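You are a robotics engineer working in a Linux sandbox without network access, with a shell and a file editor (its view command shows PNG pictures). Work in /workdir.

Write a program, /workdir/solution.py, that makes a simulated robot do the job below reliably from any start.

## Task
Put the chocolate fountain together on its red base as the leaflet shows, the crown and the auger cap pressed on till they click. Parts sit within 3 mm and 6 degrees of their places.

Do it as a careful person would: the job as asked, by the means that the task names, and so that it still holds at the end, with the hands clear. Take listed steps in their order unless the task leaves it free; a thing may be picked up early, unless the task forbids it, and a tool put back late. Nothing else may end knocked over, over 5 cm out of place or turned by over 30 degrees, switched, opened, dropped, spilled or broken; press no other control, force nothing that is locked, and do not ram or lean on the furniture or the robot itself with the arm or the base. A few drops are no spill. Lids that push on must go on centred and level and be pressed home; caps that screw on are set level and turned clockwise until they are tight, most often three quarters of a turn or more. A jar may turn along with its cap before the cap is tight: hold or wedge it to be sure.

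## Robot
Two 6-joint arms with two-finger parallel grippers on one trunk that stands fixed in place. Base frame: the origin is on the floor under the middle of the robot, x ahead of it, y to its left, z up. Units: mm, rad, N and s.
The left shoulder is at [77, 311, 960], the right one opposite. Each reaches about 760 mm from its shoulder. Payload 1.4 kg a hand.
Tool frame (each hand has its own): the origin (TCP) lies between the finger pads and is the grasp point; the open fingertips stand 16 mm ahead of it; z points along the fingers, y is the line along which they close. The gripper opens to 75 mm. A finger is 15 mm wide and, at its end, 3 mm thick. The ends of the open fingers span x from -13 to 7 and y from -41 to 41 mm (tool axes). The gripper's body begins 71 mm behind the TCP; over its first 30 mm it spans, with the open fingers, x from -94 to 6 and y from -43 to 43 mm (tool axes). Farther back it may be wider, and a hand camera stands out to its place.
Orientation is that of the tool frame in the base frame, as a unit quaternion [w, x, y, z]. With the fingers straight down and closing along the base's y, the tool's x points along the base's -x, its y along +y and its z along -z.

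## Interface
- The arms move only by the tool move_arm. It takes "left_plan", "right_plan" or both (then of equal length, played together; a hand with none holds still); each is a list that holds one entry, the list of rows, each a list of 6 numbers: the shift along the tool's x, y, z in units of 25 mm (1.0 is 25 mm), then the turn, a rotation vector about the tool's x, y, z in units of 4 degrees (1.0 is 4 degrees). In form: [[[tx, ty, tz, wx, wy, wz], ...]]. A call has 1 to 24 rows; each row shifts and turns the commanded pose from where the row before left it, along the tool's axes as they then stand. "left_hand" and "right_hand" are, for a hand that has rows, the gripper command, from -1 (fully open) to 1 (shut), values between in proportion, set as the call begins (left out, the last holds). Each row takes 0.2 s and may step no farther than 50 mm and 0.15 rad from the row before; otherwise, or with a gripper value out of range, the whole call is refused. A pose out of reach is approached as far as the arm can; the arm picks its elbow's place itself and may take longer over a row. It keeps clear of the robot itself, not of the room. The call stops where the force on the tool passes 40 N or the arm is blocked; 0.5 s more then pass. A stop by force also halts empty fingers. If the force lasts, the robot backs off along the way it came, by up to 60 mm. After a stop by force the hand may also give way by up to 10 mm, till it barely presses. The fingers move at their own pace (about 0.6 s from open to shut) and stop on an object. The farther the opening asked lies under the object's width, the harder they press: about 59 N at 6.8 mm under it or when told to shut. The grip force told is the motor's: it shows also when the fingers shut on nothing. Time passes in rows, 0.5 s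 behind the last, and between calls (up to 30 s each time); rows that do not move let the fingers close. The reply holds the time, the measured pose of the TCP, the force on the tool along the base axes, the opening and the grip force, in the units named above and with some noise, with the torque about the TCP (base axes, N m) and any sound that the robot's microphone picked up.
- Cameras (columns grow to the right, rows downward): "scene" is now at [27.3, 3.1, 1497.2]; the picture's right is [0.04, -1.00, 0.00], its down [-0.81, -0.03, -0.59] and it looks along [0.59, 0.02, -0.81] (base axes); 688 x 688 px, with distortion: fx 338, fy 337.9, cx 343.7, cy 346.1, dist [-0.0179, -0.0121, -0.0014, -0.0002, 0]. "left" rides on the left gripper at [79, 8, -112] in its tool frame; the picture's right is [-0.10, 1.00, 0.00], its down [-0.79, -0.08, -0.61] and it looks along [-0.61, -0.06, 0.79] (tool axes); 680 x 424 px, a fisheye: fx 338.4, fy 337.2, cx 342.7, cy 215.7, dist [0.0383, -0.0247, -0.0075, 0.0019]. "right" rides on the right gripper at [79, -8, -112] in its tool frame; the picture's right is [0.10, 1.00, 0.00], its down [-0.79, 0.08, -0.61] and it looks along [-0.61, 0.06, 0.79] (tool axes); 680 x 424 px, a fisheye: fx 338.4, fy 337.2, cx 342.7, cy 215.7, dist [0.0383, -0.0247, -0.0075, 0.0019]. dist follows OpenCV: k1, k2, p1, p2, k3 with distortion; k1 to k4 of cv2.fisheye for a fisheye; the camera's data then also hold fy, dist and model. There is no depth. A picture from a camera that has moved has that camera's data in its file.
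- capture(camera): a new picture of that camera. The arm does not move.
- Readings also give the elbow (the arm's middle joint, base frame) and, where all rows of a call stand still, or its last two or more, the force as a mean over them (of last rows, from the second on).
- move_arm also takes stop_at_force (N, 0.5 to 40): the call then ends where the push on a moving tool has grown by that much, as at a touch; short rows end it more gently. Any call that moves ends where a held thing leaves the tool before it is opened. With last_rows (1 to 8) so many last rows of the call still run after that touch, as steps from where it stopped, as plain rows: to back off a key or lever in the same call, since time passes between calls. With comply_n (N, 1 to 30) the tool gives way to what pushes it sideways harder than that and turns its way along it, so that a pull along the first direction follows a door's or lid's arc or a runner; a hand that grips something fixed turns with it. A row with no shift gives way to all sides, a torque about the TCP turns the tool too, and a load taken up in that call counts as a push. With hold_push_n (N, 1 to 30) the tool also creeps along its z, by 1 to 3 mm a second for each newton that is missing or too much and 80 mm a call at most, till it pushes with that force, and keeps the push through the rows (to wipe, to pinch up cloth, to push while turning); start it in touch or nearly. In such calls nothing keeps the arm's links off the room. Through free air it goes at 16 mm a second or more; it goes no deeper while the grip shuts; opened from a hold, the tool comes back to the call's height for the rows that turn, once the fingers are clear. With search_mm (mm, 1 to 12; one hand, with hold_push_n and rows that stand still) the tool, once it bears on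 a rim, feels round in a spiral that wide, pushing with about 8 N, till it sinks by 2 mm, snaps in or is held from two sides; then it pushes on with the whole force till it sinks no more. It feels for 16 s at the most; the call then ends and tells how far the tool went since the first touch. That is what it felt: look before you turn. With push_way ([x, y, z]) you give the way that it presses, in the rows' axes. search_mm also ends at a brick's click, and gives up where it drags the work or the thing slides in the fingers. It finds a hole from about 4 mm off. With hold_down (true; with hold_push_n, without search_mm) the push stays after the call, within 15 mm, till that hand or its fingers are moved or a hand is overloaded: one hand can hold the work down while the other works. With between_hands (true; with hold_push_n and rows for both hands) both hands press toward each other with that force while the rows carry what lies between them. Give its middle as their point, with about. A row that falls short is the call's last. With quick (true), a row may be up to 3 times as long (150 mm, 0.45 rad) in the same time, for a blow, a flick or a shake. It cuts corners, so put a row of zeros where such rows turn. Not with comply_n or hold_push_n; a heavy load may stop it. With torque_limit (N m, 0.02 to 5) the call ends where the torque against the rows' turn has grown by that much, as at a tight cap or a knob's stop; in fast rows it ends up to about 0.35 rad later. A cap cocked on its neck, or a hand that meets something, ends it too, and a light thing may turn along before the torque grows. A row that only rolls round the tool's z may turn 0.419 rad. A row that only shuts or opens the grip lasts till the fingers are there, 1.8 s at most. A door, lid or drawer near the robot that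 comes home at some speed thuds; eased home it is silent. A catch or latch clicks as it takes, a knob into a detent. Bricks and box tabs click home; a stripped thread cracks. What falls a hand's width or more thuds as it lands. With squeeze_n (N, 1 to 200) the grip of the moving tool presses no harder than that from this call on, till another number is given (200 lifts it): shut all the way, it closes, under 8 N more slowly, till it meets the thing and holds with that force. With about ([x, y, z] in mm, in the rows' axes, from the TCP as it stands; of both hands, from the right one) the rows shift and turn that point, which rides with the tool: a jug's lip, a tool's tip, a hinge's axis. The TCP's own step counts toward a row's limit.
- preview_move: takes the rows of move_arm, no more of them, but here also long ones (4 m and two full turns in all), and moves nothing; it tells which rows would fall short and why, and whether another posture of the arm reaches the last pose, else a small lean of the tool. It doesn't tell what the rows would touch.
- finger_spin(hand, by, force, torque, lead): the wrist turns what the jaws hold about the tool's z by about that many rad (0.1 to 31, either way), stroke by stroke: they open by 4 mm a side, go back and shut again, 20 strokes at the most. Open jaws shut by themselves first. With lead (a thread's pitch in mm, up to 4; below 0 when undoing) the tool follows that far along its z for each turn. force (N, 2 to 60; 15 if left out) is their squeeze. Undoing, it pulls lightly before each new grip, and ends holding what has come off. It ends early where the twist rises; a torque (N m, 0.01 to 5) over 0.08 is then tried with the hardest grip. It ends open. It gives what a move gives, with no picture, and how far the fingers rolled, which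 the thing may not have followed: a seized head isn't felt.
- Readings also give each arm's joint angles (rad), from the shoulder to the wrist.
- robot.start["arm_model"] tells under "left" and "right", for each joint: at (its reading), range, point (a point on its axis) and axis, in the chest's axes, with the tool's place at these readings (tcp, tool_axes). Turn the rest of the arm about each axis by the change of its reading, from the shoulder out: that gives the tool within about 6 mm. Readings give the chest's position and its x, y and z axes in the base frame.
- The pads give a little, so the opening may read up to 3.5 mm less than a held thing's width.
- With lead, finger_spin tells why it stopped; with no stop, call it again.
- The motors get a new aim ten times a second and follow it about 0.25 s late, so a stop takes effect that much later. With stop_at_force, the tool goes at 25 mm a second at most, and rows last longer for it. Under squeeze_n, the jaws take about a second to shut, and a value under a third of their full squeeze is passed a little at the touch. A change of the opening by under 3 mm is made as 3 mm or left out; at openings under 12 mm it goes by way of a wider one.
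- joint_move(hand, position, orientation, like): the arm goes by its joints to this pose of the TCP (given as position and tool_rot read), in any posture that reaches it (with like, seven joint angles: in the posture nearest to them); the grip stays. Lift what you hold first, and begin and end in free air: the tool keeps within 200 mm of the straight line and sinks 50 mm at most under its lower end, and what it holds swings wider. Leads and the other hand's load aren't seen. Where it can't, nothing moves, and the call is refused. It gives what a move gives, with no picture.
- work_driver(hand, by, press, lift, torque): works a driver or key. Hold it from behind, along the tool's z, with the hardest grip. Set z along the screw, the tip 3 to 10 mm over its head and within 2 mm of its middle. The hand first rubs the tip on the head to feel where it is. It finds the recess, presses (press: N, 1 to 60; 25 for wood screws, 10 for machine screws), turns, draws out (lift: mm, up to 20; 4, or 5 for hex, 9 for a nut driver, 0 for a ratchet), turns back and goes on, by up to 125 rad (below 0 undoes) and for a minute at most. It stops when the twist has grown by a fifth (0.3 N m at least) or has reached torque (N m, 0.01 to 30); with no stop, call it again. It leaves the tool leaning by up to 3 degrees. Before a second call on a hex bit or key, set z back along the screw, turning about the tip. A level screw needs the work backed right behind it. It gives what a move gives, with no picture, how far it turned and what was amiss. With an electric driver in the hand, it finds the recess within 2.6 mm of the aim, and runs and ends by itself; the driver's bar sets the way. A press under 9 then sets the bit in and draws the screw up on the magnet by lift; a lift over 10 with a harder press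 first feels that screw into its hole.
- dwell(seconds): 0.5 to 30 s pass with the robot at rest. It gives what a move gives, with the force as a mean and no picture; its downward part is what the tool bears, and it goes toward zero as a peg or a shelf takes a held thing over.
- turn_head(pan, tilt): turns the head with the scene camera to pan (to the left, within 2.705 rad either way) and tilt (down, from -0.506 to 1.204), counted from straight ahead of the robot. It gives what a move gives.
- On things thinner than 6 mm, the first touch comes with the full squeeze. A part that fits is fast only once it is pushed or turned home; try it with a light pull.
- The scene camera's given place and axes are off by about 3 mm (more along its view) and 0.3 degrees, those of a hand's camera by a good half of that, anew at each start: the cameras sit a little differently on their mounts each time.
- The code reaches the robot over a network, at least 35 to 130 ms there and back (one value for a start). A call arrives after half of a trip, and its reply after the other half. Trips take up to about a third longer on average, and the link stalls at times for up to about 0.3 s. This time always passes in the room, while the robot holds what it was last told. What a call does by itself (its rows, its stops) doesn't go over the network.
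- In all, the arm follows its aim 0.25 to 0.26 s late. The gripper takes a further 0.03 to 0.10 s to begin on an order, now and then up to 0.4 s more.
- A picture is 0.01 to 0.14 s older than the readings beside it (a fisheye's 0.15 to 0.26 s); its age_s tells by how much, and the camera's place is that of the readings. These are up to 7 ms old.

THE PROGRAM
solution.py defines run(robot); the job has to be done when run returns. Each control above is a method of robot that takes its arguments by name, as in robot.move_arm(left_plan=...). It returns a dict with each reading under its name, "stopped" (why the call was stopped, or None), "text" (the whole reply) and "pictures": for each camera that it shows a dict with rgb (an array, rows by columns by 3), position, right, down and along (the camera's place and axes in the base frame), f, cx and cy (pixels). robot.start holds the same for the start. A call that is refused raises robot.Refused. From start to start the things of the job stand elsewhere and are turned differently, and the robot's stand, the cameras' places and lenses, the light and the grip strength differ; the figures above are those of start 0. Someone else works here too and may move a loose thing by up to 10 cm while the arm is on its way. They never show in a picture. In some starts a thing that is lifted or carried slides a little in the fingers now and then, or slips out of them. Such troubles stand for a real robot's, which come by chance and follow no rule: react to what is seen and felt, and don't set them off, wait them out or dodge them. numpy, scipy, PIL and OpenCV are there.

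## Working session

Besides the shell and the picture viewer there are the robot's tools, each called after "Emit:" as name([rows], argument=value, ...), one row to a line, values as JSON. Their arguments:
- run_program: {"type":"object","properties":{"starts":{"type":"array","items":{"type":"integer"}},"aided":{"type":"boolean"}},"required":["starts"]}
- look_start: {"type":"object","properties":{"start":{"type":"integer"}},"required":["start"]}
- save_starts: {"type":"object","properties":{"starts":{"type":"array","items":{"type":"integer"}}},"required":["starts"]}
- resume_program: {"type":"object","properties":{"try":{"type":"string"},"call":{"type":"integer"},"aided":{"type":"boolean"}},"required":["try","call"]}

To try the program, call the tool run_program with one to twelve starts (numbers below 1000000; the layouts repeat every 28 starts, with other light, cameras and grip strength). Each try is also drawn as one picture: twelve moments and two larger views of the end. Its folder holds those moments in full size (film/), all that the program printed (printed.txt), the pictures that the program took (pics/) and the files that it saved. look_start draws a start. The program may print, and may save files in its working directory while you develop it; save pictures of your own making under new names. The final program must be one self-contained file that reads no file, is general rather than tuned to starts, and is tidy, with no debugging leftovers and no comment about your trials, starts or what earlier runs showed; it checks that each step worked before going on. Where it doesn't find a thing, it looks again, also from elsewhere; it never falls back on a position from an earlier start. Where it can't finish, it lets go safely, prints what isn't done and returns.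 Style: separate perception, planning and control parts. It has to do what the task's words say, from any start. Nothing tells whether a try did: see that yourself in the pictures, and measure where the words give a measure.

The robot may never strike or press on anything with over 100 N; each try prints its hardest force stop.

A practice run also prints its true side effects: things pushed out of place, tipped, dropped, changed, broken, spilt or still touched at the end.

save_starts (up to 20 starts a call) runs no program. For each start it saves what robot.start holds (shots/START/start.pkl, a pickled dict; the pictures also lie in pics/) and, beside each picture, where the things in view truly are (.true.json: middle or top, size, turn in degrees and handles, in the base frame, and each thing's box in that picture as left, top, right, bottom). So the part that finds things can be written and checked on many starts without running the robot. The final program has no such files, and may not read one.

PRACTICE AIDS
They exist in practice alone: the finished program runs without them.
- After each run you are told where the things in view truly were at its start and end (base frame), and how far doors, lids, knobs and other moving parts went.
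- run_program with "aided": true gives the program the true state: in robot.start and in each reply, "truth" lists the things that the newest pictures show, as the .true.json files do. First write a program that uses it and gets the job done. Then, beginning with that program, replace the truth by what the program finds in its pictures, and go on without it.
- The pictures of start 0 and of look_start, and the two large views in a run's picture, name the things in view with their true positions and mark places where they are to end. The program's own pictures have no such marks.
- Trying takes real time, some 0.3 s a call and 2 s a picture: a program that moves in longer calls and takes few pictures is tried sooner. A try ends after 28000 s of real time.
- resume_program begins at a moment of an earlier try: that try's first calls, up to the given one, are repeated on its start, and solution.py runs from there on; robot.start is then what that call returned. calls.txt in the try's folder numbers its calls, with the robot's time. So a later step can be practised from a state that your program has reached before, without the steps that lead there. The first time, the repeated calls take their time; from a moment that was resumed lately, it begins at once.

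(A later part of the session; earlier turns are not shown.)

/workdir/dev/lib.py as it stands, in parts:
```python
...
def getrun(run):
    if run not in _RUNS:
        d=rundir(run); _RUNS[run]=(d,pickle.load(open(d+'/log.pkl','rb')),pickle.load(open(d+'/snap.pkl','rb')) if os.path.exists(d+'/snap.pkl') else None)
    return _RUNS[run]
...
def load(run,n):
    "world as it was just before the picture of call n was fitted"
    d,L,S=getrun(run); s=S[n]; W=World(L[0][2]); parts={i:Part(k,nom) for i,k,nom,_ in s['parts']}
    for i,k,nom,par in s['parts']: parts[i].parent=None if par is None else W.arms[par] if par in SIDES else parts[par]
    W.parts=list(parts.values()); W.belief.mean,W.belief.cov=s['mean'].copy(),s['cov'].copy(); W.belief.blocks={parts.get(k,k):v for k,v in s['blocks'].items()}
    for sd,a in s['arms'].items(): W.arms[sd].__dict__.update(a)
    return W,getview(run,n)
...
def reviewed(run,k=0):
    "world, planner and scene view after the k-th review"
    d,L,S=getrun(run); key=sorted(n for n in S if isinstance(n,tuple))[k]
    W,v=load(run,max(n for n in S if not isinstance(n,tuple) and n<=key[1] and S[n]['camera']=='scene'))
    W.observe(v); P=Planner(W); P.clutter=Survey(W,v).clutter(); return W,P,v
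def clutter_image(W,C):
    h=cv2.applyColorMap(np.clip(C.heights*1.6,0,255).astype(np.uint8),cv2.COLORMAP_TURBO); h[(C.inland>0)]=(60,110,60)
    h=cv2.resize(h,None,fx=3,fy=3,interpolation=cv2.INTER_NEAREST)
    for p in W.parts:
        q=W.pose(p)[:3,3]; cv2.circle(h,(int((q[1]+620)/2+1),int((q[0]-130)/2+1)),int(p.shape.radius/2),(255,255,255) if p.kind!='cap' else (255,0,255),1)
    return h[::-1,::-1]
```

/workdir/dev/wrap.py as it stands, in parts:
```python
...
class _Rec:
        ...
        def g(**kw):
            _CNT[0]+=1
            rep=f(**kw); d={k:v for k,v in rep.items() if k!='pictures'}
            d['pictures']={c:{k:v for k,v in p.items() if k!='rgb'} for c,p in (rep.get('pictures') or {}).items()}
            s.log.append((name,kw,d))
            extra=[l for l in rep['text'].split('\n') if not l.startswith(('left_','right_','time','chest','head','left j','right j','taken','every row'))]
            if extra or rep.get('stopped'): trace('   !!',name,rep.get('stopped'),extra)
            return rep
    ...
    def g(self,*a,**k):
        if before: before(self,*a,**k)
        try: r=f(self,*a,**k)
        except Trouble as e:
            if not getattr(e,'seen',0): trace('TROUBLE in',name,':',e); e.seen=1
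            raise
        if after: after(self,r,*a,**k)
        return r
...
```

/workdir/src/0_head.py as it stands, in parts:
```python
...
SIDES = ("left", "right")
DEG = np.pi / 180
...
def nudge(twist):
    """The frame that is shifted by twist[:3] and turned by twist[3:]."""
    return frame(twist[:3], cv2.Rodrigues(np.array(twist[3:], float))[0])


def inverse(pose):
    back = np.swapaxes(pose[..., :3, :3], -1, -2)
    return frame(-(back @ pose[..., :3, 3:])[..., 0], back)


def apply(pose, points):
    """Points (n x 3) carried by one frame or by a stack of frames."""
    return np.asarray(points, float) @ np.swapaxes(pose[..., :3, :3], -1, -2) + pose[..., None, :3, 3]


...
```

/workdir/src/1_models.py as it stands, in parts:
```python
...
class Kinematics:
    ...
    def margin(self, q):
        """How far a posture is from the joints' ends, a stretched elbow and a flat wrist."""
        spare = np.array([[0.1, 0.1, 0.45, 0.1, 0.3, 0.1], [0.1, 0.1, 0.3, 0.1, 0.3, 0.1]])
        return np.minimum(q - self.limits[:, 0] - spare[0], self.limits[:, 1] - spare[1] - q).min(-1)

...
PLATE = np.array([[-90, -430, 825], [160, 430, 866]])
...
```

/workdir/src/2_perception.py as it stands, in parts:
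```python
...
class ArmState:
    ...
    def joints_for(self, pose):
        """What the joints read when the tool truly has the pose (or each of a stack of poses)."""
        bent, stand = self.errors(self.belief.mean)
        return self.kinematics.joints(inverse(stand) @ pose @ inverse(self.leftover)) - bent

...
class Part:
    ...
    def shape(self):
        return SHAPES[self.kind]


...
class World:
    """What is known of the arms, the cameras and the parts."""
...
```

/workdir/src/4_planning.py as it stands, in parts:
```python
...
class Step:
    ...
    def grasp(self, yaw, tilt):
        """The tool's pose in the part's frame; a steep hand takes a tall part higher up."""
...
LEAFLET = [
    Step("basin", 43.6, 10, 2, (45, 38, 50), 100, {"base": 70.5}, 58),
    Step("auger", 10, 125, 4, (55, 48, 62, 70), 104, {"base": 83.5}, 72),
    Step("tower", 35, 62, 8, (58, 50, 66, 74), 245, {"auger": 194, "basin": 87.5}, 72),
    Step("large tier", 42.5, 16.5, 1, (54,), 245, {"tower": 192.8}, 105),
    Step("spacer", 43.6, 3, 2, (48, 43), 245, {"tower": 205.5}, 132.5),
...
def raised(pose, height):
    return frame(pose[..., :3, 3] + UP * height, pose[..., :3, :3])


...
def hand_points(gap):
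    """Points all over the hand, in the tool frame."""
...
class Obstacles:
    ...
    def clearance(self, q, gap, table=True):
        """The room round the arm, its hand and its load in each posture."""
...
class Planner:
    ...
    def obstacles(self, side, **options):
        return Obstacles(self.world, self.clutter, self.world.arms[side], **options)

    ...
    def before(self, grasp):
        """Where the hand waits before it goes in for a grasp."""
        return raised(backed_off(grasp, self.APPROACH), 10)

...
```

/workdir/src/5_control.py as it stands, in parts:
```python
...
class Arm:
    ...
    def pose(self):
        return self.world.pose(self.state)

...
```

```bash
cd /workdir; cat dev/wrap.py; cat dev/sum.sh; cat dev/lib.py; cat dev/ov.py; cat dev/t_plan.py; ls dev runs
```

```text
# ---- dev only: record and trace
import pickle as _pk, time as _tm, traceback as _tb, os as _os
np.set_printoptions(suppress=True,precision=1,linewidth=220)
_T=[None]; _CNT=[0]
def trace(*a):
    print('[%d]'%_CNT[0],*a,file=_T[0],flush=True)
class _Rec:
    def __init__(s,r):
        s._r=r; s.start=r.start; s.Refused=r.Refused; s.log=[('start',{},{k:v for k,v in r.start.items()})]
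    def __getattr__(s,name):
        f=getattr(s._r,name)
        def g(**kw):
            _CNT[0]+=1
            rep=f(**kw); d={k:v for k,v in rep.items() if k!='pictures'}
            d['pictures']={c:{k:v for k,v in p.items() if k!='rgb'} for c,p in (rep.get('pictures') or {}).items()}
            s.log.append((name,kw,d))
            extra=[l for l in rep['text'].split('\n') if not l.startswith(('left_','right_','time','chest','head','left j','right j','taken','every row'))]
            if extra or rep.get('stopped'): trace('   !!',name,rep.get('stopped'),extra)
            return rep
        return g
def _hook(cls,name,before=None,after=None):
    f=getattr(cls,name,None)
    if f is None: return
    def g(self,*a,**k):
        if before: before(self,*a,**k)
        try: r=f(self,*a,**k)
        except Trouble as e:
            if not getattr(e,'seen',0): trace('TROUBLE in',name,':',e); e.seen=1
            raise
        if after: after(self,r,*a,**k)
        return r
    setattr(cls,name,g)
def _short(k): return {'large tier':'lar','medium tier':'med','small tier':'sml','basin':'bsn','stand':'stn'}.get(k,k[:3])
_FOCUS=set(); _ALL=[True]
def _obs(w,r,view): trace('   see',view.camera[:2],' '.join('%s%s:%.0f%s'%('' if f.good else '!',_short(p.kind),100*f.quality,'/s%.0f'%f.surprise if f.surprise>8 else '') for p,f in r.items() if _ALL[0] or view.camera=='scene' or p.kind in _FOCUS))
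def _v(x,n=1): return ','.join('%.*f'%(n,v) for v in x)
def _lead(h): return (h.state.kinematics.tool(h.state.q+h.lead)-h.state.kinematics.tool(h.state.q))[:3,3]
def _steer(h,r,line,drop):
    seen=inverse(line())@h.world.pose(h.part)
    trace('  steer %.1f h=%.1f off %s ln %s stall %.1f lead %s F %s'%(drop,seen[2,3],_v(seen[:2,3]),_v(seen[:2,2]/DEG),h.stall,_v(_lead(h)),_v(h.state.force,0)))
def _insp(h,r,*a):
    k=h.world.held(h.part); trace('  held',_v(np.r_[k[:3,3],np.arctan2(-k[0,2],-k[2,2])/DEG]),'gap',h.state.gap,'at',_v(h.world.pose(h.part)[:3,3]))
def _shift(h,r,*a):
    if h.state.push or _PR[0]: trace('  push',h.state.push,'part',_v(h.world.pose(h.part)[:3,3]),'ln',_v(h.world.pose(h.part)[:2,2]/DEG),'lead',_v(_lead(h)),'F',_v(h.state.force))
_PR=[0]
def _focus(*kinds): _FOCUS.clear(); _FOCUS.update(kinds); _ALL[0]=False
def _stack(A,*a,**k):
    W=A.world
    trace('STACK base',_v(W.pose(A.base)[:3,3]),*['| %s %s %.1f'%(_short(p.kind),_v((inverse(W.pose(A.base))@W.pose(p))[:3,3]),angle_between(W.pose(p)[:3,2],UP)/DEG) for p in A.stack[1:][-3:]],'t=%.0f'%(_tm.time()-_T0[0]))
_SNAP={}; _T0=[0]; _LAST={}
def _snap(w,view):
    key=lambda t: t if t is None or isinstance(t,str) else t.side if isinstance(t,ArmState) else id(t)
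    _SNAP.setdefault(view.n,dict(camera=view.camera,mean=w.belief.mean.copy(),cov=w.belief.cov.astype(np.float64),blocks={key(k):v for k,v in w.belief.blocks.items()},
        parts=[(id(p),p.kind,p.nominal.copy(),key(p.parent)) for p in w.parts],arms={s:{k:getattr(a,k) for k in('reading','q','lag','weight','levers','push','leftover','gap','force')} for s,a in w.arms.items()}))
def _review(A,r):
    new=[p for p in A.world.carried(None) if np.linalg.norm(A.world.pose(p)[:3,3]-_LAST.get(p,0))>4]
    _LAST.update({p:A.world.pose(p)[:3,3] for p in new})
    if new: trace('FOUND',*['%s %s'%(_short(p.kind),_v(A.world.pose(p)[:3,3],0)) for p in new])
    _SNAP['review',_CNT[0]]=A.planner.clutter.heights.astype(np.uint8)
def install():
    _hook(Eyes,'picture',after=lambda s,r,c:setattr(r,'n',_CNT[0]))
    _hook(World,'observe',before=_snap,after=_obs)
    _hook(Arm,'travel',after=lambda s,r,*a,**k: trace(' travel',s.side,_v(s.pose[:3,3],0),'yaw %.0f tilt %.0f'%(heading(s.pose)/DEG,angle_between(s.pose[:3,2],-UP)/DEG)))
    _hook(Arm,'grip',after=lambda s,r,o: trace(' grip',s.side,o,'gap',s.state.gap,'at',_v(s.pose[:3,3]),'lead',_v(_lead(s))))
    for n in ('reach','send','park'): _hook(Arm,n)
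    _hook(Arm,'shift',after=_shift); _hook(Arm,'press',before=lambda *a:_PR.__setitem__(0,1),after=lambda *a:_PR.__setitem__(0,0))
    _hook(Hand,'steer',after=_steer); _hook(Hand,'inspect',after=_insp); _hook(Hand,'aim_at')
    _hook(Assembly,'review',before=lambda *a,**k:_ALL.__setitem__(0,True),after=_review)
    _hook(Hand,'pick',before=lambda h,t:_focus(t.part.kind) or trace('PICK',t.part.kind,_v(h.world.pose(t.part)[:3,3],0),t.side,'tilt %.0f yaw %.0f cost %.1f'%(t.tilt/DEG,t.yaw/DEG,t.cost),'' if t.stopover is None else 'RELAY to '+_v(t.stopover,0)))
    _hook(Assembly,'mount',before=lambda A,h,step,*a:_focus(step.kind,*step.gates) or trace('MOUNT',step.kind),after=_stack)
    _hook(Assembly,'set_down',before=lambda *a:trace('SETDOWN')); _hook(Assembly,'advance'); _hook(Assembly,'withdraw',before=lambda *a:trace('WITHDRAW'))
    _hook(Hand,'thread',after=lambda A,r,*a:trace(' threaded'))
    _hook(Hand,'sink',after=lambda A,r,*a:trace(' sunk',r))
_run=run
def run(robot):
    _T[0]=open('trace.txt','w'); install(); rec=_Rec(robot); _T0[0]=_tm.time()
    try: (_DEV or _run)(rec)
    except Exception: print(_tb.format_exc()[-300:]); trace(_tb.format_exc())
    finally:
        _pk.dump(rec.log,open('log.pkl','wb')); _pk.dump(_SNAP,open('snap.pkl','wb')); print('wall %.0f cpu %.0f'%(_tm.time()-_T0[0],_tm.process_time()))
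_DEV=None
#!/bin/bash
# sum.sh run-prefix : the key lines of each try
for d in /workdir/runs/$1*; do echo "== $(basename $d)"; grep -E "TROUBLE|NOT |RELAY|!!|Traceback|Error|sunk False|FOUND" $d/trace.txt | tail -n +2 | cut -c1-${2:-170}; grep STACK $d/trace.txt | tail -1 | cut -c1-170; done
import glob,pickle,time,json,os,sys
for _f in sorted(glob.glob('/workdir/src/[0-8]_*.py')): exec(compile(open(_f).read(),_f,'exec'))
np.set_printoptions(suppress=True,precision=2,linewidth=200)
NAMES={'fountain base':'base','fountain basin':'basin','fountain auger':'auger','fountain tower':'tower','large tier':'large tier','medium tier':'medium tier','small tier':'small tier','tier spacer':'spacer','fountain crown':'crown','auger cap':'cap'}
def truth_parts(things):
    out=[]
    for t in things:
        if t['name'] in NAMES:
            out.append((NAMES[t['name']],np.array([t['centre'][0],t['centre'][1],t['foot_top_z'][0]])))
            if t['name']=='fountain auger': out.append(('stand',np.array([t['centre'][0],t['centre'][1],730.])))
    return out
def overlay(world,view,fits=None,k=2,dots=True):
    im=cv2.resize((255*(view.rgb[...,::-1]/255.)**0.85).astype(np.uint8),None,fx=k,fy=k,interpolation=cv2.INTER_CUBIC)
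    hidden=world.hider(world.pose(view)[:3,3]); labels=[]
    for p in world.parts:
        P,_=world.lines(view,p,hidden)
        if not len(P): continue
        uv=view.pixels(apply(inverse(world.pose(view))@world.pose(p),P)); f=(fits or {}).get(p)
        col=(0,255,255) if f is None else (255,0,255) if f.good else (0,0,255)
        if dots:
            for u in uv: cv2.circle(im,tuple(np.round(((u+.5)*k-.5)*8).astype(int)),5,col,-1,cv2.LINE_AA,3)
        if f: labels.append((uv.mean(0)*k,'%.2f'%f.quality))
    if view.fisheye: im=np.ascontiguousarray(im[::-1,::-1])
    for u,t in labels:
        if view.fisheye: u=np.array(im.shape[1::-1])-u
        cv2.putText(im,t,tuple(u.astype(int)),0,0.45,(255,0,0),1,cv2.LINE_AA)
    return im
def sheet(ims,cols,path):
    h=max(i.shape[0] for i in ims);w=max(i.shape[1] for i in ims)
    ims=[cv2.copyMakeBorder(i,0,h-i.shape[0],0,w-i.shape[1],0) for i in ims]
    while len(ims)%cols: ims.append(np.zeros_like(ims[0]))
    cv2.imwrite(path,np.vstack([np.hstack(ims[i:i+cols]) for i in range(0,len(ims),cols)]))
_RUNS={}
def rundir(run):
    g=sorted(glob.glob('/workdir/runs/%s*'%run)); return g[0]
def getrun(run):
    if run not in _RUNS:
        d=rundir(run); _RUNS[run]=(d,pickle.load(open(d+'/log.pkl','rb')),pickle.load(open(d+'/snap.pkl','rb')) if os.path.exists(d+'/snap.pkl') else None)
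    return _RUNS[run]
def picfile(d,L,n):
    F=sorted((f for f in glob.glob(d+'/pics/*.png') if int(os.path.basename(f).split('_')[0])>0),key=lambda f:int(os.path.basename(f).split('_')[0]))
    return F[sum(1 for e in L[:n] if e[0]=='capture')]
def getview(run,n):
    d,L,_=getrun(run); cam=L[n][1]['camera']; pic=dict(L[n][2]['pictures'][cam]); pic['rgb']=cv2.imread(picfile(d,L,n))[...,::-1]
    return View(cam,pic)
def load(run,n):
    "world as it was just before the picture of call n was fitted"
    d,L,S=getrun(run); s=S[n]; W=World(L[0][2]); parts={i:Part(k,nom) for i,k,nom,_ in s['parts']}
    for i,k,nom,par in s['parts']: parts[i].parent=None if par is None else W.arms[par] if par in SIDES else parts[par]
    W.parts=list(parts.values()); W.belief.mean,W.belief.cov=s['mean'].copy(),s['cov'].copy(); W.belief.blocks={parts.get(k,k):v for k,v in s['blocks'].items()}
    for sd,a in s['arms'].items(): W.arms[sd].__dict__.update(a)
    return W,getview(run,n)
def crop_to(W,v,im,kind,k,size):
    p=[p for p in W.parts if p.kind==kind]; p=max(p,key=lambda p:(p.parent is not None,-np.linalg.norm(W.pose(p)[:3,3]-W.pose(v)[:3,3])))
    u=v.pixels(apply(inverse(W.pose(v))@W.pose(p),[[0,0,p.shape.height/2]]))[0]*k
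    if v.fisheye: u=np.array(im.shape[1::-1])-u
    return cv2.getRectSubPix(im,size,tuple(map(float,u)))
def reviewed(run,k=0):
    "world, planner and scene view after the k-th review"
    d,L,S=getrun(run); key=sorted(n for n in S if isinstance(n,tuple))[k]
    W,v=load(run,max(n for n in S if not isinstance(n,tuple) and n<=key[1] and S[n]['camera']=='scene'))
    W.observe(v); P=Planner(W); P.clutter=Survey(W,v).clutter(); return W,P,v
def clutter_image(W,C):
    h=cv2.applyColorMap(np.clip(C.heights*1.6,0,255).astype(np.uint8),cv2.COLORMAP_TURBO); h[(C.inland>0)]=(60,110,60)
    h=cv2.resize(h,None,fx=3,fy=3,interpolation=cv2.INTER_NEAREST)
    for p in W.parts:
        q=W.pose(p)[:3,3]; cv2.circle(h,(int((q[1]+620)/2+1),int((q[0]-130)/2+1)),int(p.shape.radius/2),(255,255,255) if p.kind!='cap' else (255,0,255),1)
    return h[::-1,::-1]
"ov.py run n1,n2 [k] [kind w h] : overlays after fit; suffix r = raw, p = prior"
from lib import *
run=sys.argv[1]; k=float(sys.argv[3]) if len(sys.argv)>3 else 1; ims=[]
for n in sys.argv[2].split(','):
    mode=n[-1] if n[-1] in 'rp' else ''; W,v=load(run,int(n.rstrip('rp')))
    if mode=='p':
        fits={}
        if v.camera in SIDES: W.arms[v.camera].move_to(v.given@inverse(W.arms[v.camera].mount))
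    else: fits=W.observe(v)
    print(n,v.camera,' '.join('%s%s:%d/%.2f'%('' if f.good else '!',p.kind,f.points,f.quality) for p,f in fits.items()))
    im=overlay(W,v,fits,k,dots=mode!='r')
    if len(sys.argv)>4: im=crop_to(W,v,im,sys.argv[4],k,(int(sys.argv[5]),int(sys.argv[6])))
    cv2.putText(im,n,(4,14),0,0.5,(0,255,0),1,cv2.LINE_AA); ims.append(im)
sheet(ims,max(1,min(len(ims),1500//ims[0].shape[1])),'/workdir/dev/a.png')
from lib import *
for n in sys.argv[1].split(','):
    W,P,v=reviewed(n,1)
    base=[p for p in W.parts if p.kind=='base'][0]; stack=[base]; out=[]; t=time.time(); foot=W.pose(base)[:3,3]
    loose=[]
    for st in LEAFLET:
        c=[p for p in W.parts if p.kind==st.kind and p not in loose]
        if not c: c=[Part(st.kind)]; W.put(c[0],frame([400,0,-3000]),ON_TABLE,base); out.append('(%s unseen)'%st.kind)
        loose.append(c[0])
    for it in range(16):
        if not loose: break
        st=LEAFLET[len(stack)-1]
        o=P.next_transfers(loose,stack) if W.pose(loose[0])[2,3]>0 else []
        if o and o[0].stopover is not None:
            out.append('RELAY %s %s->%s %s%d %.1f'%(o[0].part.kind,W.pose(o[0].part)[:2,3].round(),o[0].stopover[:2].round(),o[0].side[0],round(o[0].tilt/DEG),o[0].cost)); W.put(o[0].part,frame(o[0].stopover),ON_TABLE); continue
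        part=o[0].part if o else loose[0]
        if not o or o[0].cost>1.5: out.append('%s:%s'%(st.kind[:3],'%s%d %.1f'%(o[0].side[0],round(o[0].tilt/DEG),o[0].cost) if o else 'NONE%s'%W.pose(part)[:2,3].round()))
        i=loose.index(part); loose[i]=loose[0]; loose.pop(0)
        W.put(part,frame(foot+UP*st.seat),ON_TABLE,base); stack.append(part)
    print(n,foot[:2].round(),'%.0fs'%(time.time()-t),' | '.join(out),flush=True)
dev:
a.png
b.png
bundle.py
bundle0.pkl
calib0.py
calib1.py
calib2.py
cams0.pkl
cams_006_start0.pkl
cams_006_start13.pkl
e1.py
e2.py
e3.py
errm.py
explore_lib.py
f0.py
kin.py
lib.py
m0.png
m1.png
m2.png
m3.png
m4.png
models.py
o0.txt
o13.txt
obs_006_start0.pkl
obs_006_start13.pkl
ov.py
replay.py
s0.png
s1.png
s2.png
s3.png
s4.png
show.py
sum.sh
t_clut.py
t_col.py
t_crop.py
t_det.py
t_fing.py
t_fing2.py
t_inn.py
t_kin.py
t_lag.py
t_near.py
t_plan.py
t_prof.py
t_q.py
t_rows.py
t_stiff.py
t_track.py
vis.py
wrap.py
z0.png
z4.png

runs:
003_start4
004_start0
005_start0
006_start0
006_start13
007_start0
008_start0
009_start0
010_start13
011_start0
012_start29
012_start45
012_start48
012_start49
013_start31
013_start48
```

```bash
cd /workdir; export OMP_NUM_THREADS=1 OPENBLAS_NUM_THREADS=1; grep -n "MOUNT cap" runs/013_start31/trace.txt; awk '/MOUNT cap/{c++} c==1' runs/013_start31/trace.txt | head -70 | cut -c1-150
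```

```text
416:[589] MOUNT cap
753:[870] MOUNT cap
[589] MOUNT cap
[591]  travel left 517,88,1007 yaw -37 tilt 49
[593]  travel right 456,-42,1021 yaw 66 tilt 41
[595]    see le cap:100 !aug:31
[595]    see ri !aug:5 cap:96
[595]   held 15.4,0.0,17.2,48.5 gap 20.8 at 519.7,86.8,984.9
[596]   steer 13.8 h=235.1 off -0.4,-1.0 ln 0.9,-0.5 stall 0.0 lead -0.4,0.9,3.9 F 3,-1,0
[598]    see le cap:100 aug:77
[598]    see ri !aug:25 cap:96
[598]   held 15.5,-0.0,16.9,48.5 gap 20.8 at 513.3,90.0,966.6
[599]   steer 3.9 h=232.6 off -0.1,0.3 ln -0.3,0.1 stall 1.6 lead -0.4,0.0,2.3 F 1,-1,0
[600]   steer 7.1 h=228.8 off 0.2,0.3 ln -0.5,0.2 stall 4.9 lead -0.2,-0.0,-0.7 F 1,-1,1
[601]   steer 3.3 h=228.5 off 2.4,-1.2 ln -1.2,0.6 stall 7.8 lead -2.1,0.7,-3.6 F 1,-0,1
[602]   steer 3.0 h=228.3 off 2.3,-0.6 ln -1.1,0.4 stall 10.6 lead -3.8,1.0,-6.2 F -2,0,-0
[603]   steer -8.6 h=230.9 off -3.8,1.8 ln 1.0,-0.4 stall 4.6 lead -0.2,0.2,0.1 F -2,-0,-0
[604]   steer -6.0 h=234.5 off -1.5,0.6 ln 0.8,-0.2 stall 0.0 lead 0.7,-1.2,2.6 F -1,1,-1
[606]    see le cap:100 !aug:47
[606]    see ri !aug:0 cap:96
[606]   held 15.6,-0.0,16.9,48.6 gap 20.8 at 513.3,92.9,966.2
[608]    see le cap:100 !aug:51
[608]    see ri !aug:5 cap:96
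[608]   held 15.6,-0.1,16.9,48.6 gap 20.8 at 513.2,92.9,966.2
[609]   steer 3.6 h=236.0 off 2.0,-0.0 ln -0.1,0.1 stall 5.0 lead -1.0,-1.4,-2.4 F 0,-0,-0
[611]    see le cap:95 !aug:51
[611]    see ri !aug:10 cap:91
[611]   held 15.6,-0.1,16.8,48.7 gap 20.8 at 516.6,91.5,967.8
[612]   steer 4.0 h=230.0 off -0.2,0.5 ln 0.4,0.1 stall 0.0 lead -0.8,-1.6,-0.4 F 1,0,1
[614]    see le cap:98 aug:64
[614]    see ri cap:77 !aug:0
[614]   held 15.7,-0.1,16.8,48.7 gap 20.8 at 514.5,92.2,961.8
[615]   steer 0.5 h=230.2 off 0.2,0.6 ln 0.2,0.1 stall 0.6 lead -0.8,-2.2,-0.9 F 0,0,0
[617]    see le cap:98 aug:64
[617]    see ri cap:82 !aug:22
[617]   held 15.7,-0.1,16.7,48.7 gap 20.8 at 514.7,91.9,962.0
[618]   steer 4.8 h=229.1 off 1.1,-0.6 ln -0.2,0.4 stall 4.1 lead -1.6,-1.9,-4.6 F -0,0,2
[620]    see le cap:98 !aug:52
[620]    see ri cap:77 !aug:7
[620]   held 15.7,-0.1,16.7,48.7 gap 20.8 at 516.2,90.6,960.7
[621]   steer 0.5 h=228.9 off 2.4,-1.3 ln -0.7,0.6 stall 4.5 lead -3.7,-0.7,-5.2 F 1,0,1
[623]    see le cap:98 !aug:29
[623]    see ri cap:76 !aug:22
[623]   held 15.7,-0.1,16.7,48.7 gap 20.8 at 517.4,89.8,960.7
[624]   steer 0.5 h=228.9 off 1.3,-0.7 ln -1.0,0.6 stall 5.0 lead -4.8,-0.3,-5.9 F 0,-0,0
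[626]    see le cap:98 !aug:52
[626]    see ri cap:73 !aug:0
[626]   held 15.7,-0.1,16.7,48.7 gap 20.8 at 516.2,90.5,960.6
[627]   steer 0.5 h=229.1 off 0.3,-0.0 ln -0.5,0.3 stall 5.8 lead -4.9,-0.3,-6.6 F 0,0,1
[629]    see le cap:98 !aug:46
[629]    see ri cap:77 !aug:15
[629]   held 15.8,-0.1,16.6,48.8 gap 20.8 at 515.0,91.0,960.9
[630]   steer 0.5 h=229.4 off 0.4,-0.4 ln -0.4,0.2 stall 6.5 lead -5.3,-0.2,-7.3 F 1,0,1
[632]    see le cap:98 !aug:41
[632]    see ri cap:77 !aug:22
[632]   held 15.8,-0.1,16.6,48.8 gap 20.8 at 514.8,91.1,960.9
[633]   steer 3.7 h=228.8 off 1.3,-0.7 ln -0.9,0.4 stall 9.8 lead -6.7,-0.3,-10.9 F 2,-1,1
[635]    see le cap:96 !aug:29
[635]    see ri cap:81 !aug:0
[635]   held 15.7,-0.1,16.6,48.8 gap 20.8 at 516.1,90.6,960.6
[636]   steer 0.5 h=228.9 off -0.0,-0.3 ln -0.4,0.3 stall 10.3 lead -6.7,-0.4,-11.1 F -1,0,1
[638]    see le cap:98 !aug:29
[638]    see ri cap:77 !aug:30
[638]   held 15.8,-0.1,16.6,48.8 gap 20.8 at 514.7,91.1,960.6
[639]   steer -8.3 h=229.4 off -4.4,1.0 ln 1.0,-0.2 stall 2.5 lead -3.1,-1.1,-3.3 F -1,1,0
[640]   steer -6.0 h=232.7 off -3.5,1.3 ln 0.9,-0.3 stall 0.0 lead -0.1,-2.7,-0.6 F -0,2,-1
[642]    see le cap:90 !aug:5
[642]    see ri cap:95 !aug:6
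[642]   held 15.7,-0.1,16.6,48.7 gap 20.8 at 510.8,93.0,964.2
[643]   steer -4.3 h=239.1 off 0.6,-0.1 ln 0.1,-0.1 stall 2.1 lead -0.5,-2.6,-2.6 F 1,-0,0
[645]    see le cap:90 !aug:16
[645]    see ri !aug:15 cap:95
```

```bash
cd /workdir/dev; export OMP_NUM_THREADS=1 OPENBLAS_NUM_THREADS=1; python3 ov.py 013_start31 594r,594,595r,595,597r,597,598r,598 5 cap 360 480
```

```text
594r left crown:311/0.86 cap:43/1.00 small tier:42/0.79 !auger:26/0.31 stand:22/1.00 tower:15/0.67
594 left crown:311/0.86 cap:43/1.00 small tier:42/0.79 !auger:26/0.31 stand:22/1.00 tower:15/0.67
595r right basin:189/0.62 crown:164/0.72 small tier:108/0.73 medium tier:86/0.76 large tier:71/0.89 !auger:27/0.05 cap:24/0.96
595 right basin:189/0.62 crown:164/0.72 small tier:108/0.73 medium tier:86/0.76 large tier:71/0.89 !auger:27/0.05 cap:24/0.96
597r left crown:312/0.76 small tier:115/0.80 cap:35/1.00 stand:46/1.00 auger:26/0.77
597 left crown:312/0.76 small tier:115/0.80 cap:35/1.00 stand:46/1.00 auger:26/0.77
598r right basin:191/0.57 crown:164/0.73 small tier:106/0.68 medium tier:85/0.67 large tier:70/0.90 !auger:27/0.25 cap:23/0.96
598 right basin:191/0.57 crown:164/0.73 small tier:106/0.68 medium tier:85/0.67 large tier:70/0.90 !auger:27/0.25 cap:23/0.96
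```

View /workdir/dev/a.png

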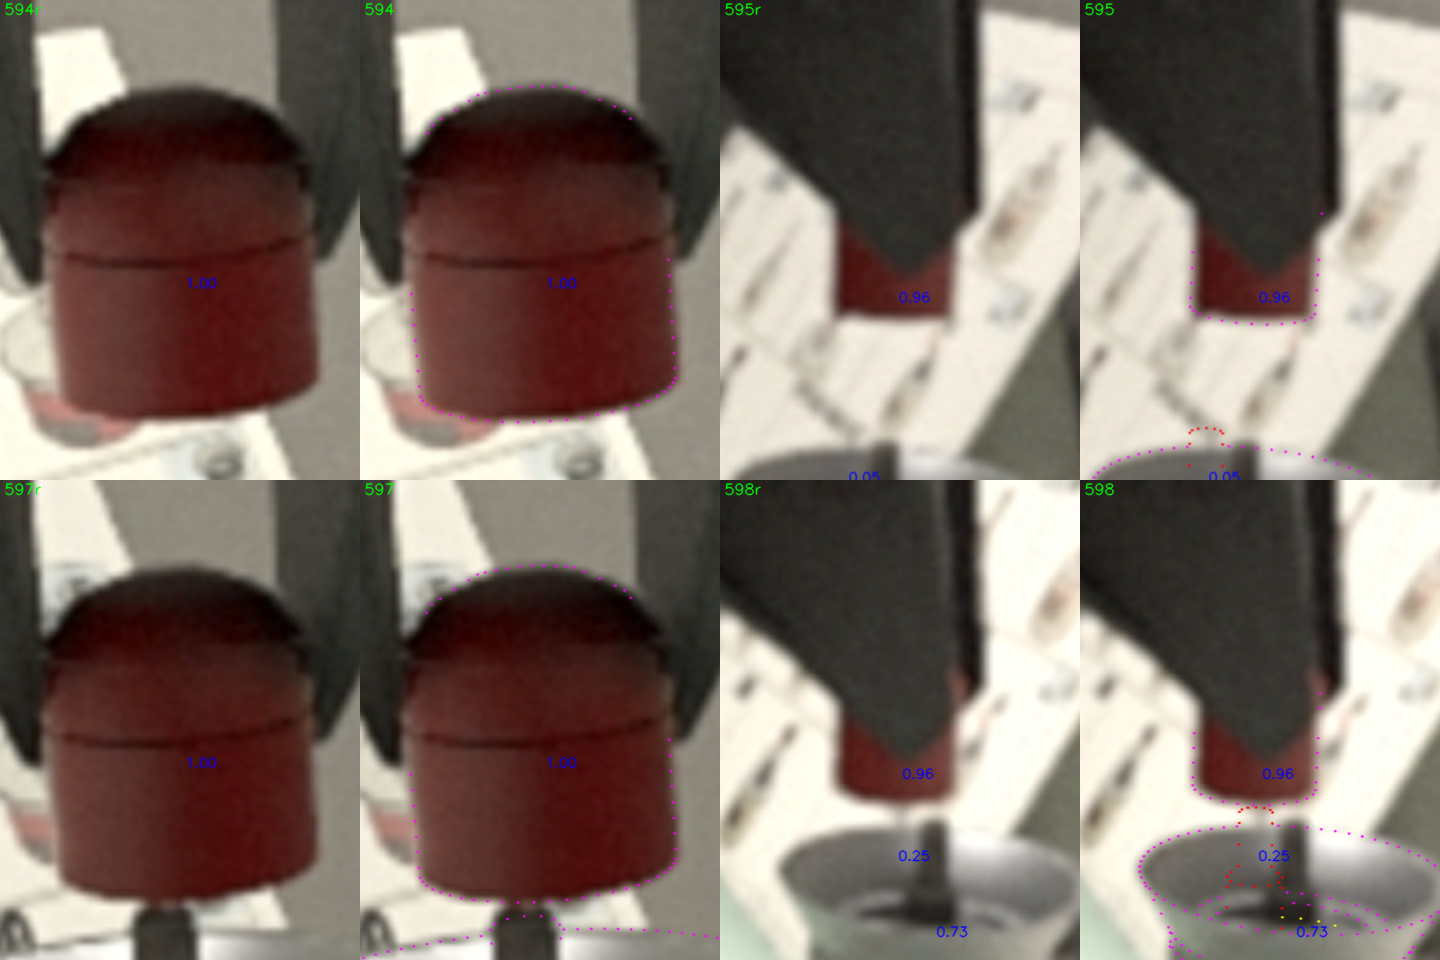

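```bash
cd /workdir/dev; export OMP_NUM_THREADS=1 OPENBLAS_NUM_THREADS=1; cat > t_aug.py <<'E'
from lib import *
for run in sys.argv[1].split(','):
    d,L,S=getrun(run); last=None; out=[]
    W=World(L[0][2])
    for n in sorted(k for k in S if not isinstance(k,tuple)):
        s=S[n]; P={k:(i,nom,par) for i,k,nom,par in s['parts']}
        if 'tower' not in P or P['tower'][2]!=P['base'][0]: continue
        def rel(k): i,nom,par=P[k]; return nom@nudge(s['mean'][s['blocks'][i]])
        tip=apply(rel('auger'),[[0,0,157]])[0]; top=apply(rel('tower'),[[0,0,157]])[0]
        cur=np.r_[tip-top,top[:2]]
        if last is None or np.abs(cur-last).max()>0.7: out.append('%d%s tip-top %s top %s'%(n,s['camera'][0],cur[:3].round(1),cur[3:].round(1))); last=cur
    print(run); print('\n'.join(out[:26]))
E
python3 t_aug.py 013_start31,013_start48
```

```text
013_start31
216l tip-top [-7.7  3.6  1. ] top [ 1.8 -0.7]
217r tip-top [-7.2  4.7  1. ] top [ 1.5 -1.2]
428r tip-top [-6.5  4.5  1. ] top [ 1. -1.]
731r tip-top [-5.9  3.3  1. ] top [ 1.  -0.8]
894r tip-top [-6.   2.3  1. ] top [ 0.9 -0.7]
978l tip-top [-0.9 -0.8  0.9] top [ 0.9 -0.6]
013_start48
248l tip-top [ 1.1 -5.4  0.1] top [ 0.9 -1.2]
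364r tip-top [ 1.8 -5.8 -0.1] top [ 0.1 -0.6]
390r tip-top [ 2.5 -5.2 -0.1] top [-0.1 -0.7]
```

```bash
cd /workdir/dev; export OMP_NUM_THREADS=1 OPENBLAS_NUM_THREADS=1; ./sum.sh 013_start48 130; grep -c "NOT SEEN" ../runs/01[13]*/trace.txt; cat > t_tight.py <<'E'
from lib import *
run=sys.argv[1]; kind=sys.argv[3]
for k in map(int,sys.argv[2].split(',')):
    W,P,v=reviewed(run,k)
    part=min((p for p in W.parts if p.kind==kind and p.parent is None),key=lambda p:W.pose(p)[0,3]); step=[s for s in LEAFLET if s.kind==kind][0]
    print('review',k,W.pose(part)[:3,3],'stack',[p.kind for p in W.parts if p.parent is not None])
    for side in SIDES:
        O=P.obstacles(side,ignore=[part],other_arm=False); arm=W.arms[side]
        for tilt in (60,48,36,20,10,0,-10,-18,-30):
            Y=np.arange(-180,180,4)*DEG; g=W.pose(part)@step.grasp(Y,tilt*DEG); q=arm.joints_for(np.stack([P.before(g),g,raised(g,45)],1))
            m=np.nan_to_num(arm.kinematics.margin(q),nan=-9).min(-1); ok=m>-0.2
            if not ok.any(): continue
            c=O.clearance(q[ok],step.opening,False); i=np.argmax(c.min(1)+100*np.minimum(m[ok],0))
            print('  ',side,tilt,'yaw %.0f'%(Y[ok][i]/DEG),'margin %.2f'%m[ok][i],'clear',c[i].round(0))
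    cv2.imwrite('a.png',np.hstack([cv2.resize(v.rgb[...,::-1],None,fx=1,fy=1).astype(np.uint8),cv2.resize(clutter_image(W,P.clutter),(1185,688))[:,300:900]]))
E
python3 t_tight.py 013_start48 1,-1 spacer
```

```text
== 013_start48
[59] TROUBLE in mount : the fountain is not where it was
[64] FOUND bas 350,34,730
[80] FOUND bsn 449,202,730
[254] FOUND stn 452,-225,730
[279]    !! move_arm stopped in row 5 (right hand): the held thing left the tool; the commanded pose is now the measured one ['sto
[279] TROUBLE in send : the right arm stopped short: stopped in row 5 (right hand): the held thing left the tool; the commanded po
[449] TROUBLE in advance : the spacer is out of reach
[450] TROUBLE in advance : the spacer is out of reach
[451] TROUBLE in advance : the spacer is out of reach
[452] TROUBLE in advance : the spacer is out of reach
[453] TROUBLE in advance : the spacer is out of reach
[454] TROUBLE in advance : the spacer is out of reach
[455] TROUBLE in advance : the spacer is out of reach
[444] STACK base 349.4,33.8,729.8 | lar 0.3,0.7,106.5 0.1 | spa 0.2,0.7,133.7 0.3 | med 0.0,0.7,137.6 0.2 t=528
../runs/011_start0/trace.txt:2
../runs/013_start31/trace.txt:0
../runs/013_start48/trace.txt:0
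review 1 [223.99   2.42 730.13] stack ['basin', 'auger']
   left 60 yaw -100 margin 0.03 clear [-5. -3. -3.]
   left 48 yaw -92 margin 0.05 clear [-3. -4. -3.]
   left 36 yaw -92 margin 0.24 clear [-3. -5. -4.]
   left 20 yaw -88 margin 0.53 clear [-5. -5. -5.]
   left 10 yaw -88 margin 0.72 clear [-5. -5. -4.]
   left 0 yaw -72 margin 0.65 clear [-3. -3. -3.]
   left -10 yaw -80 margin 0.40 clear [-1. -1. -2.]
   left -18 yaw -80 margin 0.18 clear [ 2.  2. -1.]
   left -30 yaw 8 margin 0.30 clear [-8. -3. -3.]
   right 60 yaw 108 margin 0.19 clear [-4. -3. -3.]
   right 48 yaw 124 margin 0.39 clear [-3. -4. -3.]
   right 36 yaw 92 margin 0.26 clear [-3. -5. -4.]
   right 20 yaw 88 margin 0.55 clear [-5. -5. -5.]
   right 10 yaw 80 margin 0.75 clear [-10.  -7.  -6.]
   right 0 yaw -180 margin 0.04 clear [-12. -12. -12.]
   right -10 yaw -52 margin 0.17 clear [ -9.  -9. -10.]
   right -18 yaw -48 margin 0.31 clear [-3. -9. -9.]
   right -30 yaw -44 margin 0.49 clear [-3. -3. -5.]
review -1 [223.68   2.12 730.13] stack ['spacer', 'medium tier', 'basin', 'tower', 'auger', 'large tier']
   left 60 yaw -24 margin 0.03 clear [-12. -12. -12.]
   left 48 yaw -88 margin 0.01 clear [-8. -9. -7.]
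   left 36 yaw -88 margin 0.21 clear [-7. -9. -6.]
   left 20 yaw -84 margin 0.52 clear [-9. -8. -7.]
   left 10 yaw -84 margin 0.73 clear [-6. -8. -6.]
   left 0 yaw -88 margin 0.66 clear [-4. -6. -4.]
   left -10 yaw -84 margin 0.41 clear [-2. -4. -3.]
   left -18 yaw -84 margin 0.20 clear [-1. -1. -2.]
   left -30 yaw -180 margin 0.26 clear [-12. -12. -12.]
   right 60 yaw 104 margin 0.11 clear [ 6. -1.  4.]
   right 48 yaw 92 margin 0.07 clear [-3. -5. -4.]
   right 36 yaw 92 margin 0.26 clear [-3. -6. -4.]
   right 20 yaw 92 margin 0.56 clear [-4. -7. -6.]
   right 10 yaw 92 margin 0.75 clear [-6. -9. -7.]
   right 0 yaw 92 margin 0.65 clear [-8. -9. -8.]
   right -10 yaw 92 margin 0.41 clear [-8. -9. -8.]
   right -18 yaw -64 margin -0.00 clear [ 2. -9. -1.]
   right -30 yaw -64 margin 0.07 clear [ 2. -9. -3.]
```

View /workdir/dev/a.png

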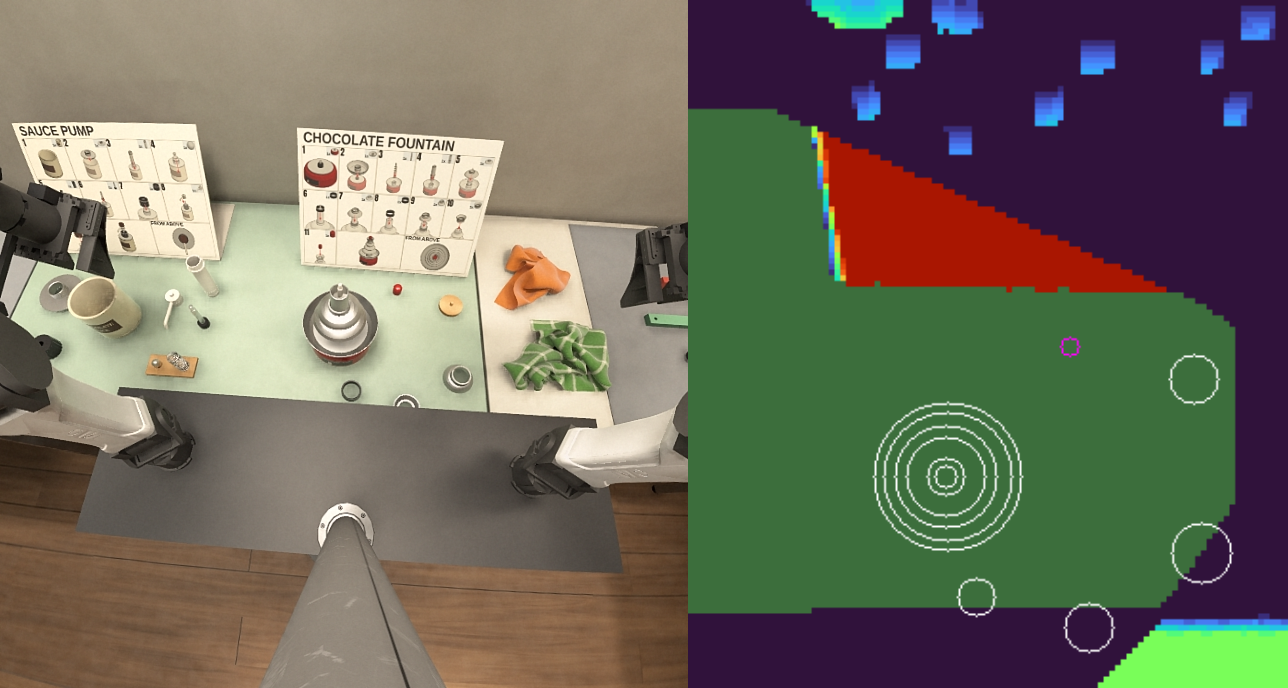

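```bash
cd /workdir/dev; export OMP_NUM_THREADS=1 OPENBLAS_NUM_THREADS=1; cat > t_tight.py <<'E'
from lib import *
def hulld(shape,p):
    pts=np.vstack([shape.start,shape.start*[-1,1]]); E=ConvexHull(pts).equations
    return (np.stack([np.hypot(p[...,0],p[...,1]),p[...,2]],-1)@E[:,:2].T+E[:,2]).max(-1)
run=sys.argv[1]; kind=sys.argv[3]
for k in map(int,sys.argv[2].split(',')):
    W,P,v=reviewed(run,k)
    part=min((p for p in W.parts if p.kind==kind and p.parent is None),key=lambda p:W.pose(p)[0,3]); step=[s for s in LEAFLET if s.kind==kind][0]
    print('review',k,W.pose(part)[:3,3],[(p.kind,W.pose(p)[:2,3].round()) for p in W.parts if p.parent is None and np.linalg.norm(W.pose(p)[:2,3]-W.pose(part)[:2,3])<150])
    for side in SIDES:
        arm=W.arms[side]
        for tilt in (60,48,36,20,0,-18,-30):
            Y=np.arange(-180,180,4)*DEG; g=W.pose(part)@step.grasp(Y,tilt*DEG); q=arm.joints_for(g)
            m=np.nan_to_num(arm.kinematics.margin(q),nan=-9); ok=m>-0.05
            if not ok.any(): continue
            hand=apply(g[ok],hand_points(round(step.width+10)))
            plate=np.linalg.norm(np.maximum(PLATE[0] - hand, hand - PLATE[1]).clip(0), axis=-1).min(-1)
            oth=[p for p in W.parts if p is not part]
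            D=np.array([hulld(p.shape,hand@inverse(W.pose(p))[:3,:3].T+inverse(W.pose(p))[:3,3]).min(-1) for p in oth])
            i=np.argmax(np.minimum(plate-4,D.min(0)))
            print('  ',side,tilt,'yaw %.0f'%(Y[ok][i]/DEG),'margin %.2f'%m[ok][i],'plate %.0f'%plate[i],oth[D[:,i].argmin()].kind,'%.0f'%D[:,i].min())
E
python3 t_tight.py 013_start48 2,-1 spacer
```

```text
review 2 [224.03   2.22 730.13] [('spacer', array([277., -75.])), ('spacer', array([224.,   2.])), ('crown', array([ 192., -115.])), ('base', array([350.,  34.]))]
   left 60 yaw -92 margin 0.02 plate 12 base 6
   left 48 yaw -92 margin 0.13 plate 11 base 7
   left 36 yaw -92 margin 0.28 plate 11 base 9
   left 20 yaw -88 margin 0.53 plate 11 base 14
   left 0 yaw -72 margin 0.82 plate 13 base 17
   left -18 yaw -68 margin 0.34 plate 25 base 15
   left -30 yaw -56 margin 0.00 plate 36 spacer 4
   right 60 yaw 112 margin 0.27 plate 19 spacer 13
   right 48 yaw 96 margin 0.18 plate 11 crown 8
   right 36 yaw 92 margin 0.30 plate 11 base 22
   right 20 yaw 88 margin 0.56 plate 11 base 18
   right 0 yaw 88 margin 0.82 plate 12 base 13
   right -18 yaw -64 margin 0.00 plate 22 base 13
   right -30 yaw 88 margin 0.06 plate 14 base 8
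review -1 [223.68   2.12 730.13] [('spacer', array([224.,   2.])), ('crown', array([ 192., -115.])), ('base', array([349.,  34.]))]
   left 60 yaw -84 margin -0.03 plate 6 basin -0
   left 48 yaw -80 margin 0.06 plate 5 basin -1
   left 36 yaw -84 margin 0.25 plate 6 basin -1
   left 20 yaw -80 margin 0.53 plate 5 basin 1
   left 0 yaw -92 margin 0.84 plate 8 basin 3
   left -18 yaw -88 margin 0.40 plate 13 basin 9
   left -30 yaw -68 margin 0.00 plate 31 crown 1
   right 60 yaw 100 margin 0.11 plate 14 basin 4
   right 48 yaw 92 margin 0.15 plate 11 basin 3
   right 36 yaw 92 margin 0.31 plate 10 basin 0
   right 20 yaw 96 margin 0.57 plate 5 basin -2
   right 0 yaw 96 margin 0.83 plate 2 basin -2
   right -18 yaw -64 margin -0.00 plate 22 basin 0
   right -30 yaw -68 margin -0.02 plate 31 crown 1
```

```bash
cd /workdir; for r in 011_start0 013_start31 013_start48; do echo == $r; grep -B3 -E "^\[[0-9]+\] STACK" runs/$r/trace.txt | grep -vE "grip|^--|NOT" | sed -e 's/STACK base [^|]*|/ST/' -e 's/.*| \([a-z]* [^|]*\) t=.*/   => \1/' -e 's/^\[[0-9]*\] *see//' | paste -sd' ' | sed 's/\(=> [a-z]* [-0-9.,]* [0-9.]*\)/\1\n/g' | cut -c1-150; done
```

```text
== 011_start0
 le bsn:62 bas:54  ri bsn:67 bas:78 [93] ST bsn [-0.3  0.2 59. ] 0.2  le aug:94  ri aug:93 bas:81 [158] ST bsn [-0.5  0.2 58.6] 0.2 | aug [-0.3 -0.3 7
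== 013_start31
 le bsn:77 bas:60  ri bsn:57 bas:83 [76] ST bsn -0.3,0.0,58.9 0.7 t=98  le aug:107 bas:100  ri aug:70    => aug 0.4,-0.3,74.0 2.8
  le bsn:90 tow:86 aug:73  ri bsn:83 tow:69 !aug:31    => tow 1.0,-0.6,72.7 0.3
  le lar:84 tow:90  ri lar:76 tow:95    => lar 1.7,0.3,106.6 0.1
  le spa:87 tow:88  ri tow:78 spa:98 spa:91    => spa 1.6,-0.7,133.9 0.4
  le med:87 tow:83  ri med:77 tow:68    => med 1.6,-0.4,137.7 0.2
  le spa:94 tow:91  ri spa:76 tow:77    => spa 1.0,-0.7,164.8 0.2
  le sml:76 tow:94  ri sml:73 tow:88    => sml 1.1,-0.7,168.9 0.6
  le cro:75  ri cro:64    => cro 0.9,-0.7,197.0 0.7
  le cap:97  ri cap:93    => cap -0.3,-0.7,219.6 0.7

== 013_start48
 le bsn:82 bas:73  ri bsn:71 bas:91 [127] ST bsn 0.2,-0.6,58.7 0.4 t=167  le aug:106  ri aug:101 bas:96    => aug 0.1,-0.2,72.9 2.2
  le bsn:101 tow:82 !aug:47  ri bsn:97 tow:72 !aug:16    => tow 0.2,0.1,72.5 0.1
  le lar:87 tow:84  ri lar:82 tow:97    => lar 0.4,0.6,106.3 0.0
  le tow:88 spa:89 spa:90  ri spa:96 tow:82    => spa 0.3,0.7,133.6 0.2
  le med:82 tow:90  ri med:79 tow:84    => med 0.0,0.7,137.6 0.2
```

```bash
cd /workdir/dev; export OMP_NUM_THREADS=1 OPENBLAS_NUM_THREADS=1; cat t_clut.py | head -30; ls ../shots | wc -l; python3 - <<'E'
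import json,glob
f=glob.glob('/workdir/shots/20/**/*scene*.true.json',recursive=True); print(f)
T=json.load(open(f[0])); T=T if isinstance(T,list) else T['things']
for t in T:
    if 'fountain' not in t['name'] and 'tier' not in t['name']: print(t['name'],t.get('centre'),t.get('size'),t.get('foot_top_z'))
E
```

```text
from lib import *
ims=[]
for r in sys.argv[1].split(','):
    W,P,v=reviewed(r,1)
    ims+=[cv2.resize(v.rgb[200:500,60:630,::-1].astype(np.uint8),None,fx=1.2,fy=1.2),clutter_image(W,P.clutter)]
sheet(ims,2,'a.png')
28
['/workdir/shots/20/pics/000_scene.true.json']
auger cap [481.0, -92.0, 742.0] [22.0, 22.0, 25.0] [730.0, 755.0]
peg stand [450.0, -227.0, 741.0] [56.0, 56.0, 22.0] [730.0, 752.0]
pump plunger [360.0, 363.0, 774.0] [26.0, 26.0, 88.0] [730.0, 818.0]
green tea towel [327.0, -458.0, 747.0] None None
pump barrel [450.0, 362.0, 794.0] [39.0, 39.0, 127.0] [730.0, 857.0]
pump spring [250.0, 383.0, 768.0] [25.0, 25.0, 60.0] [738.0, 798.0]
```

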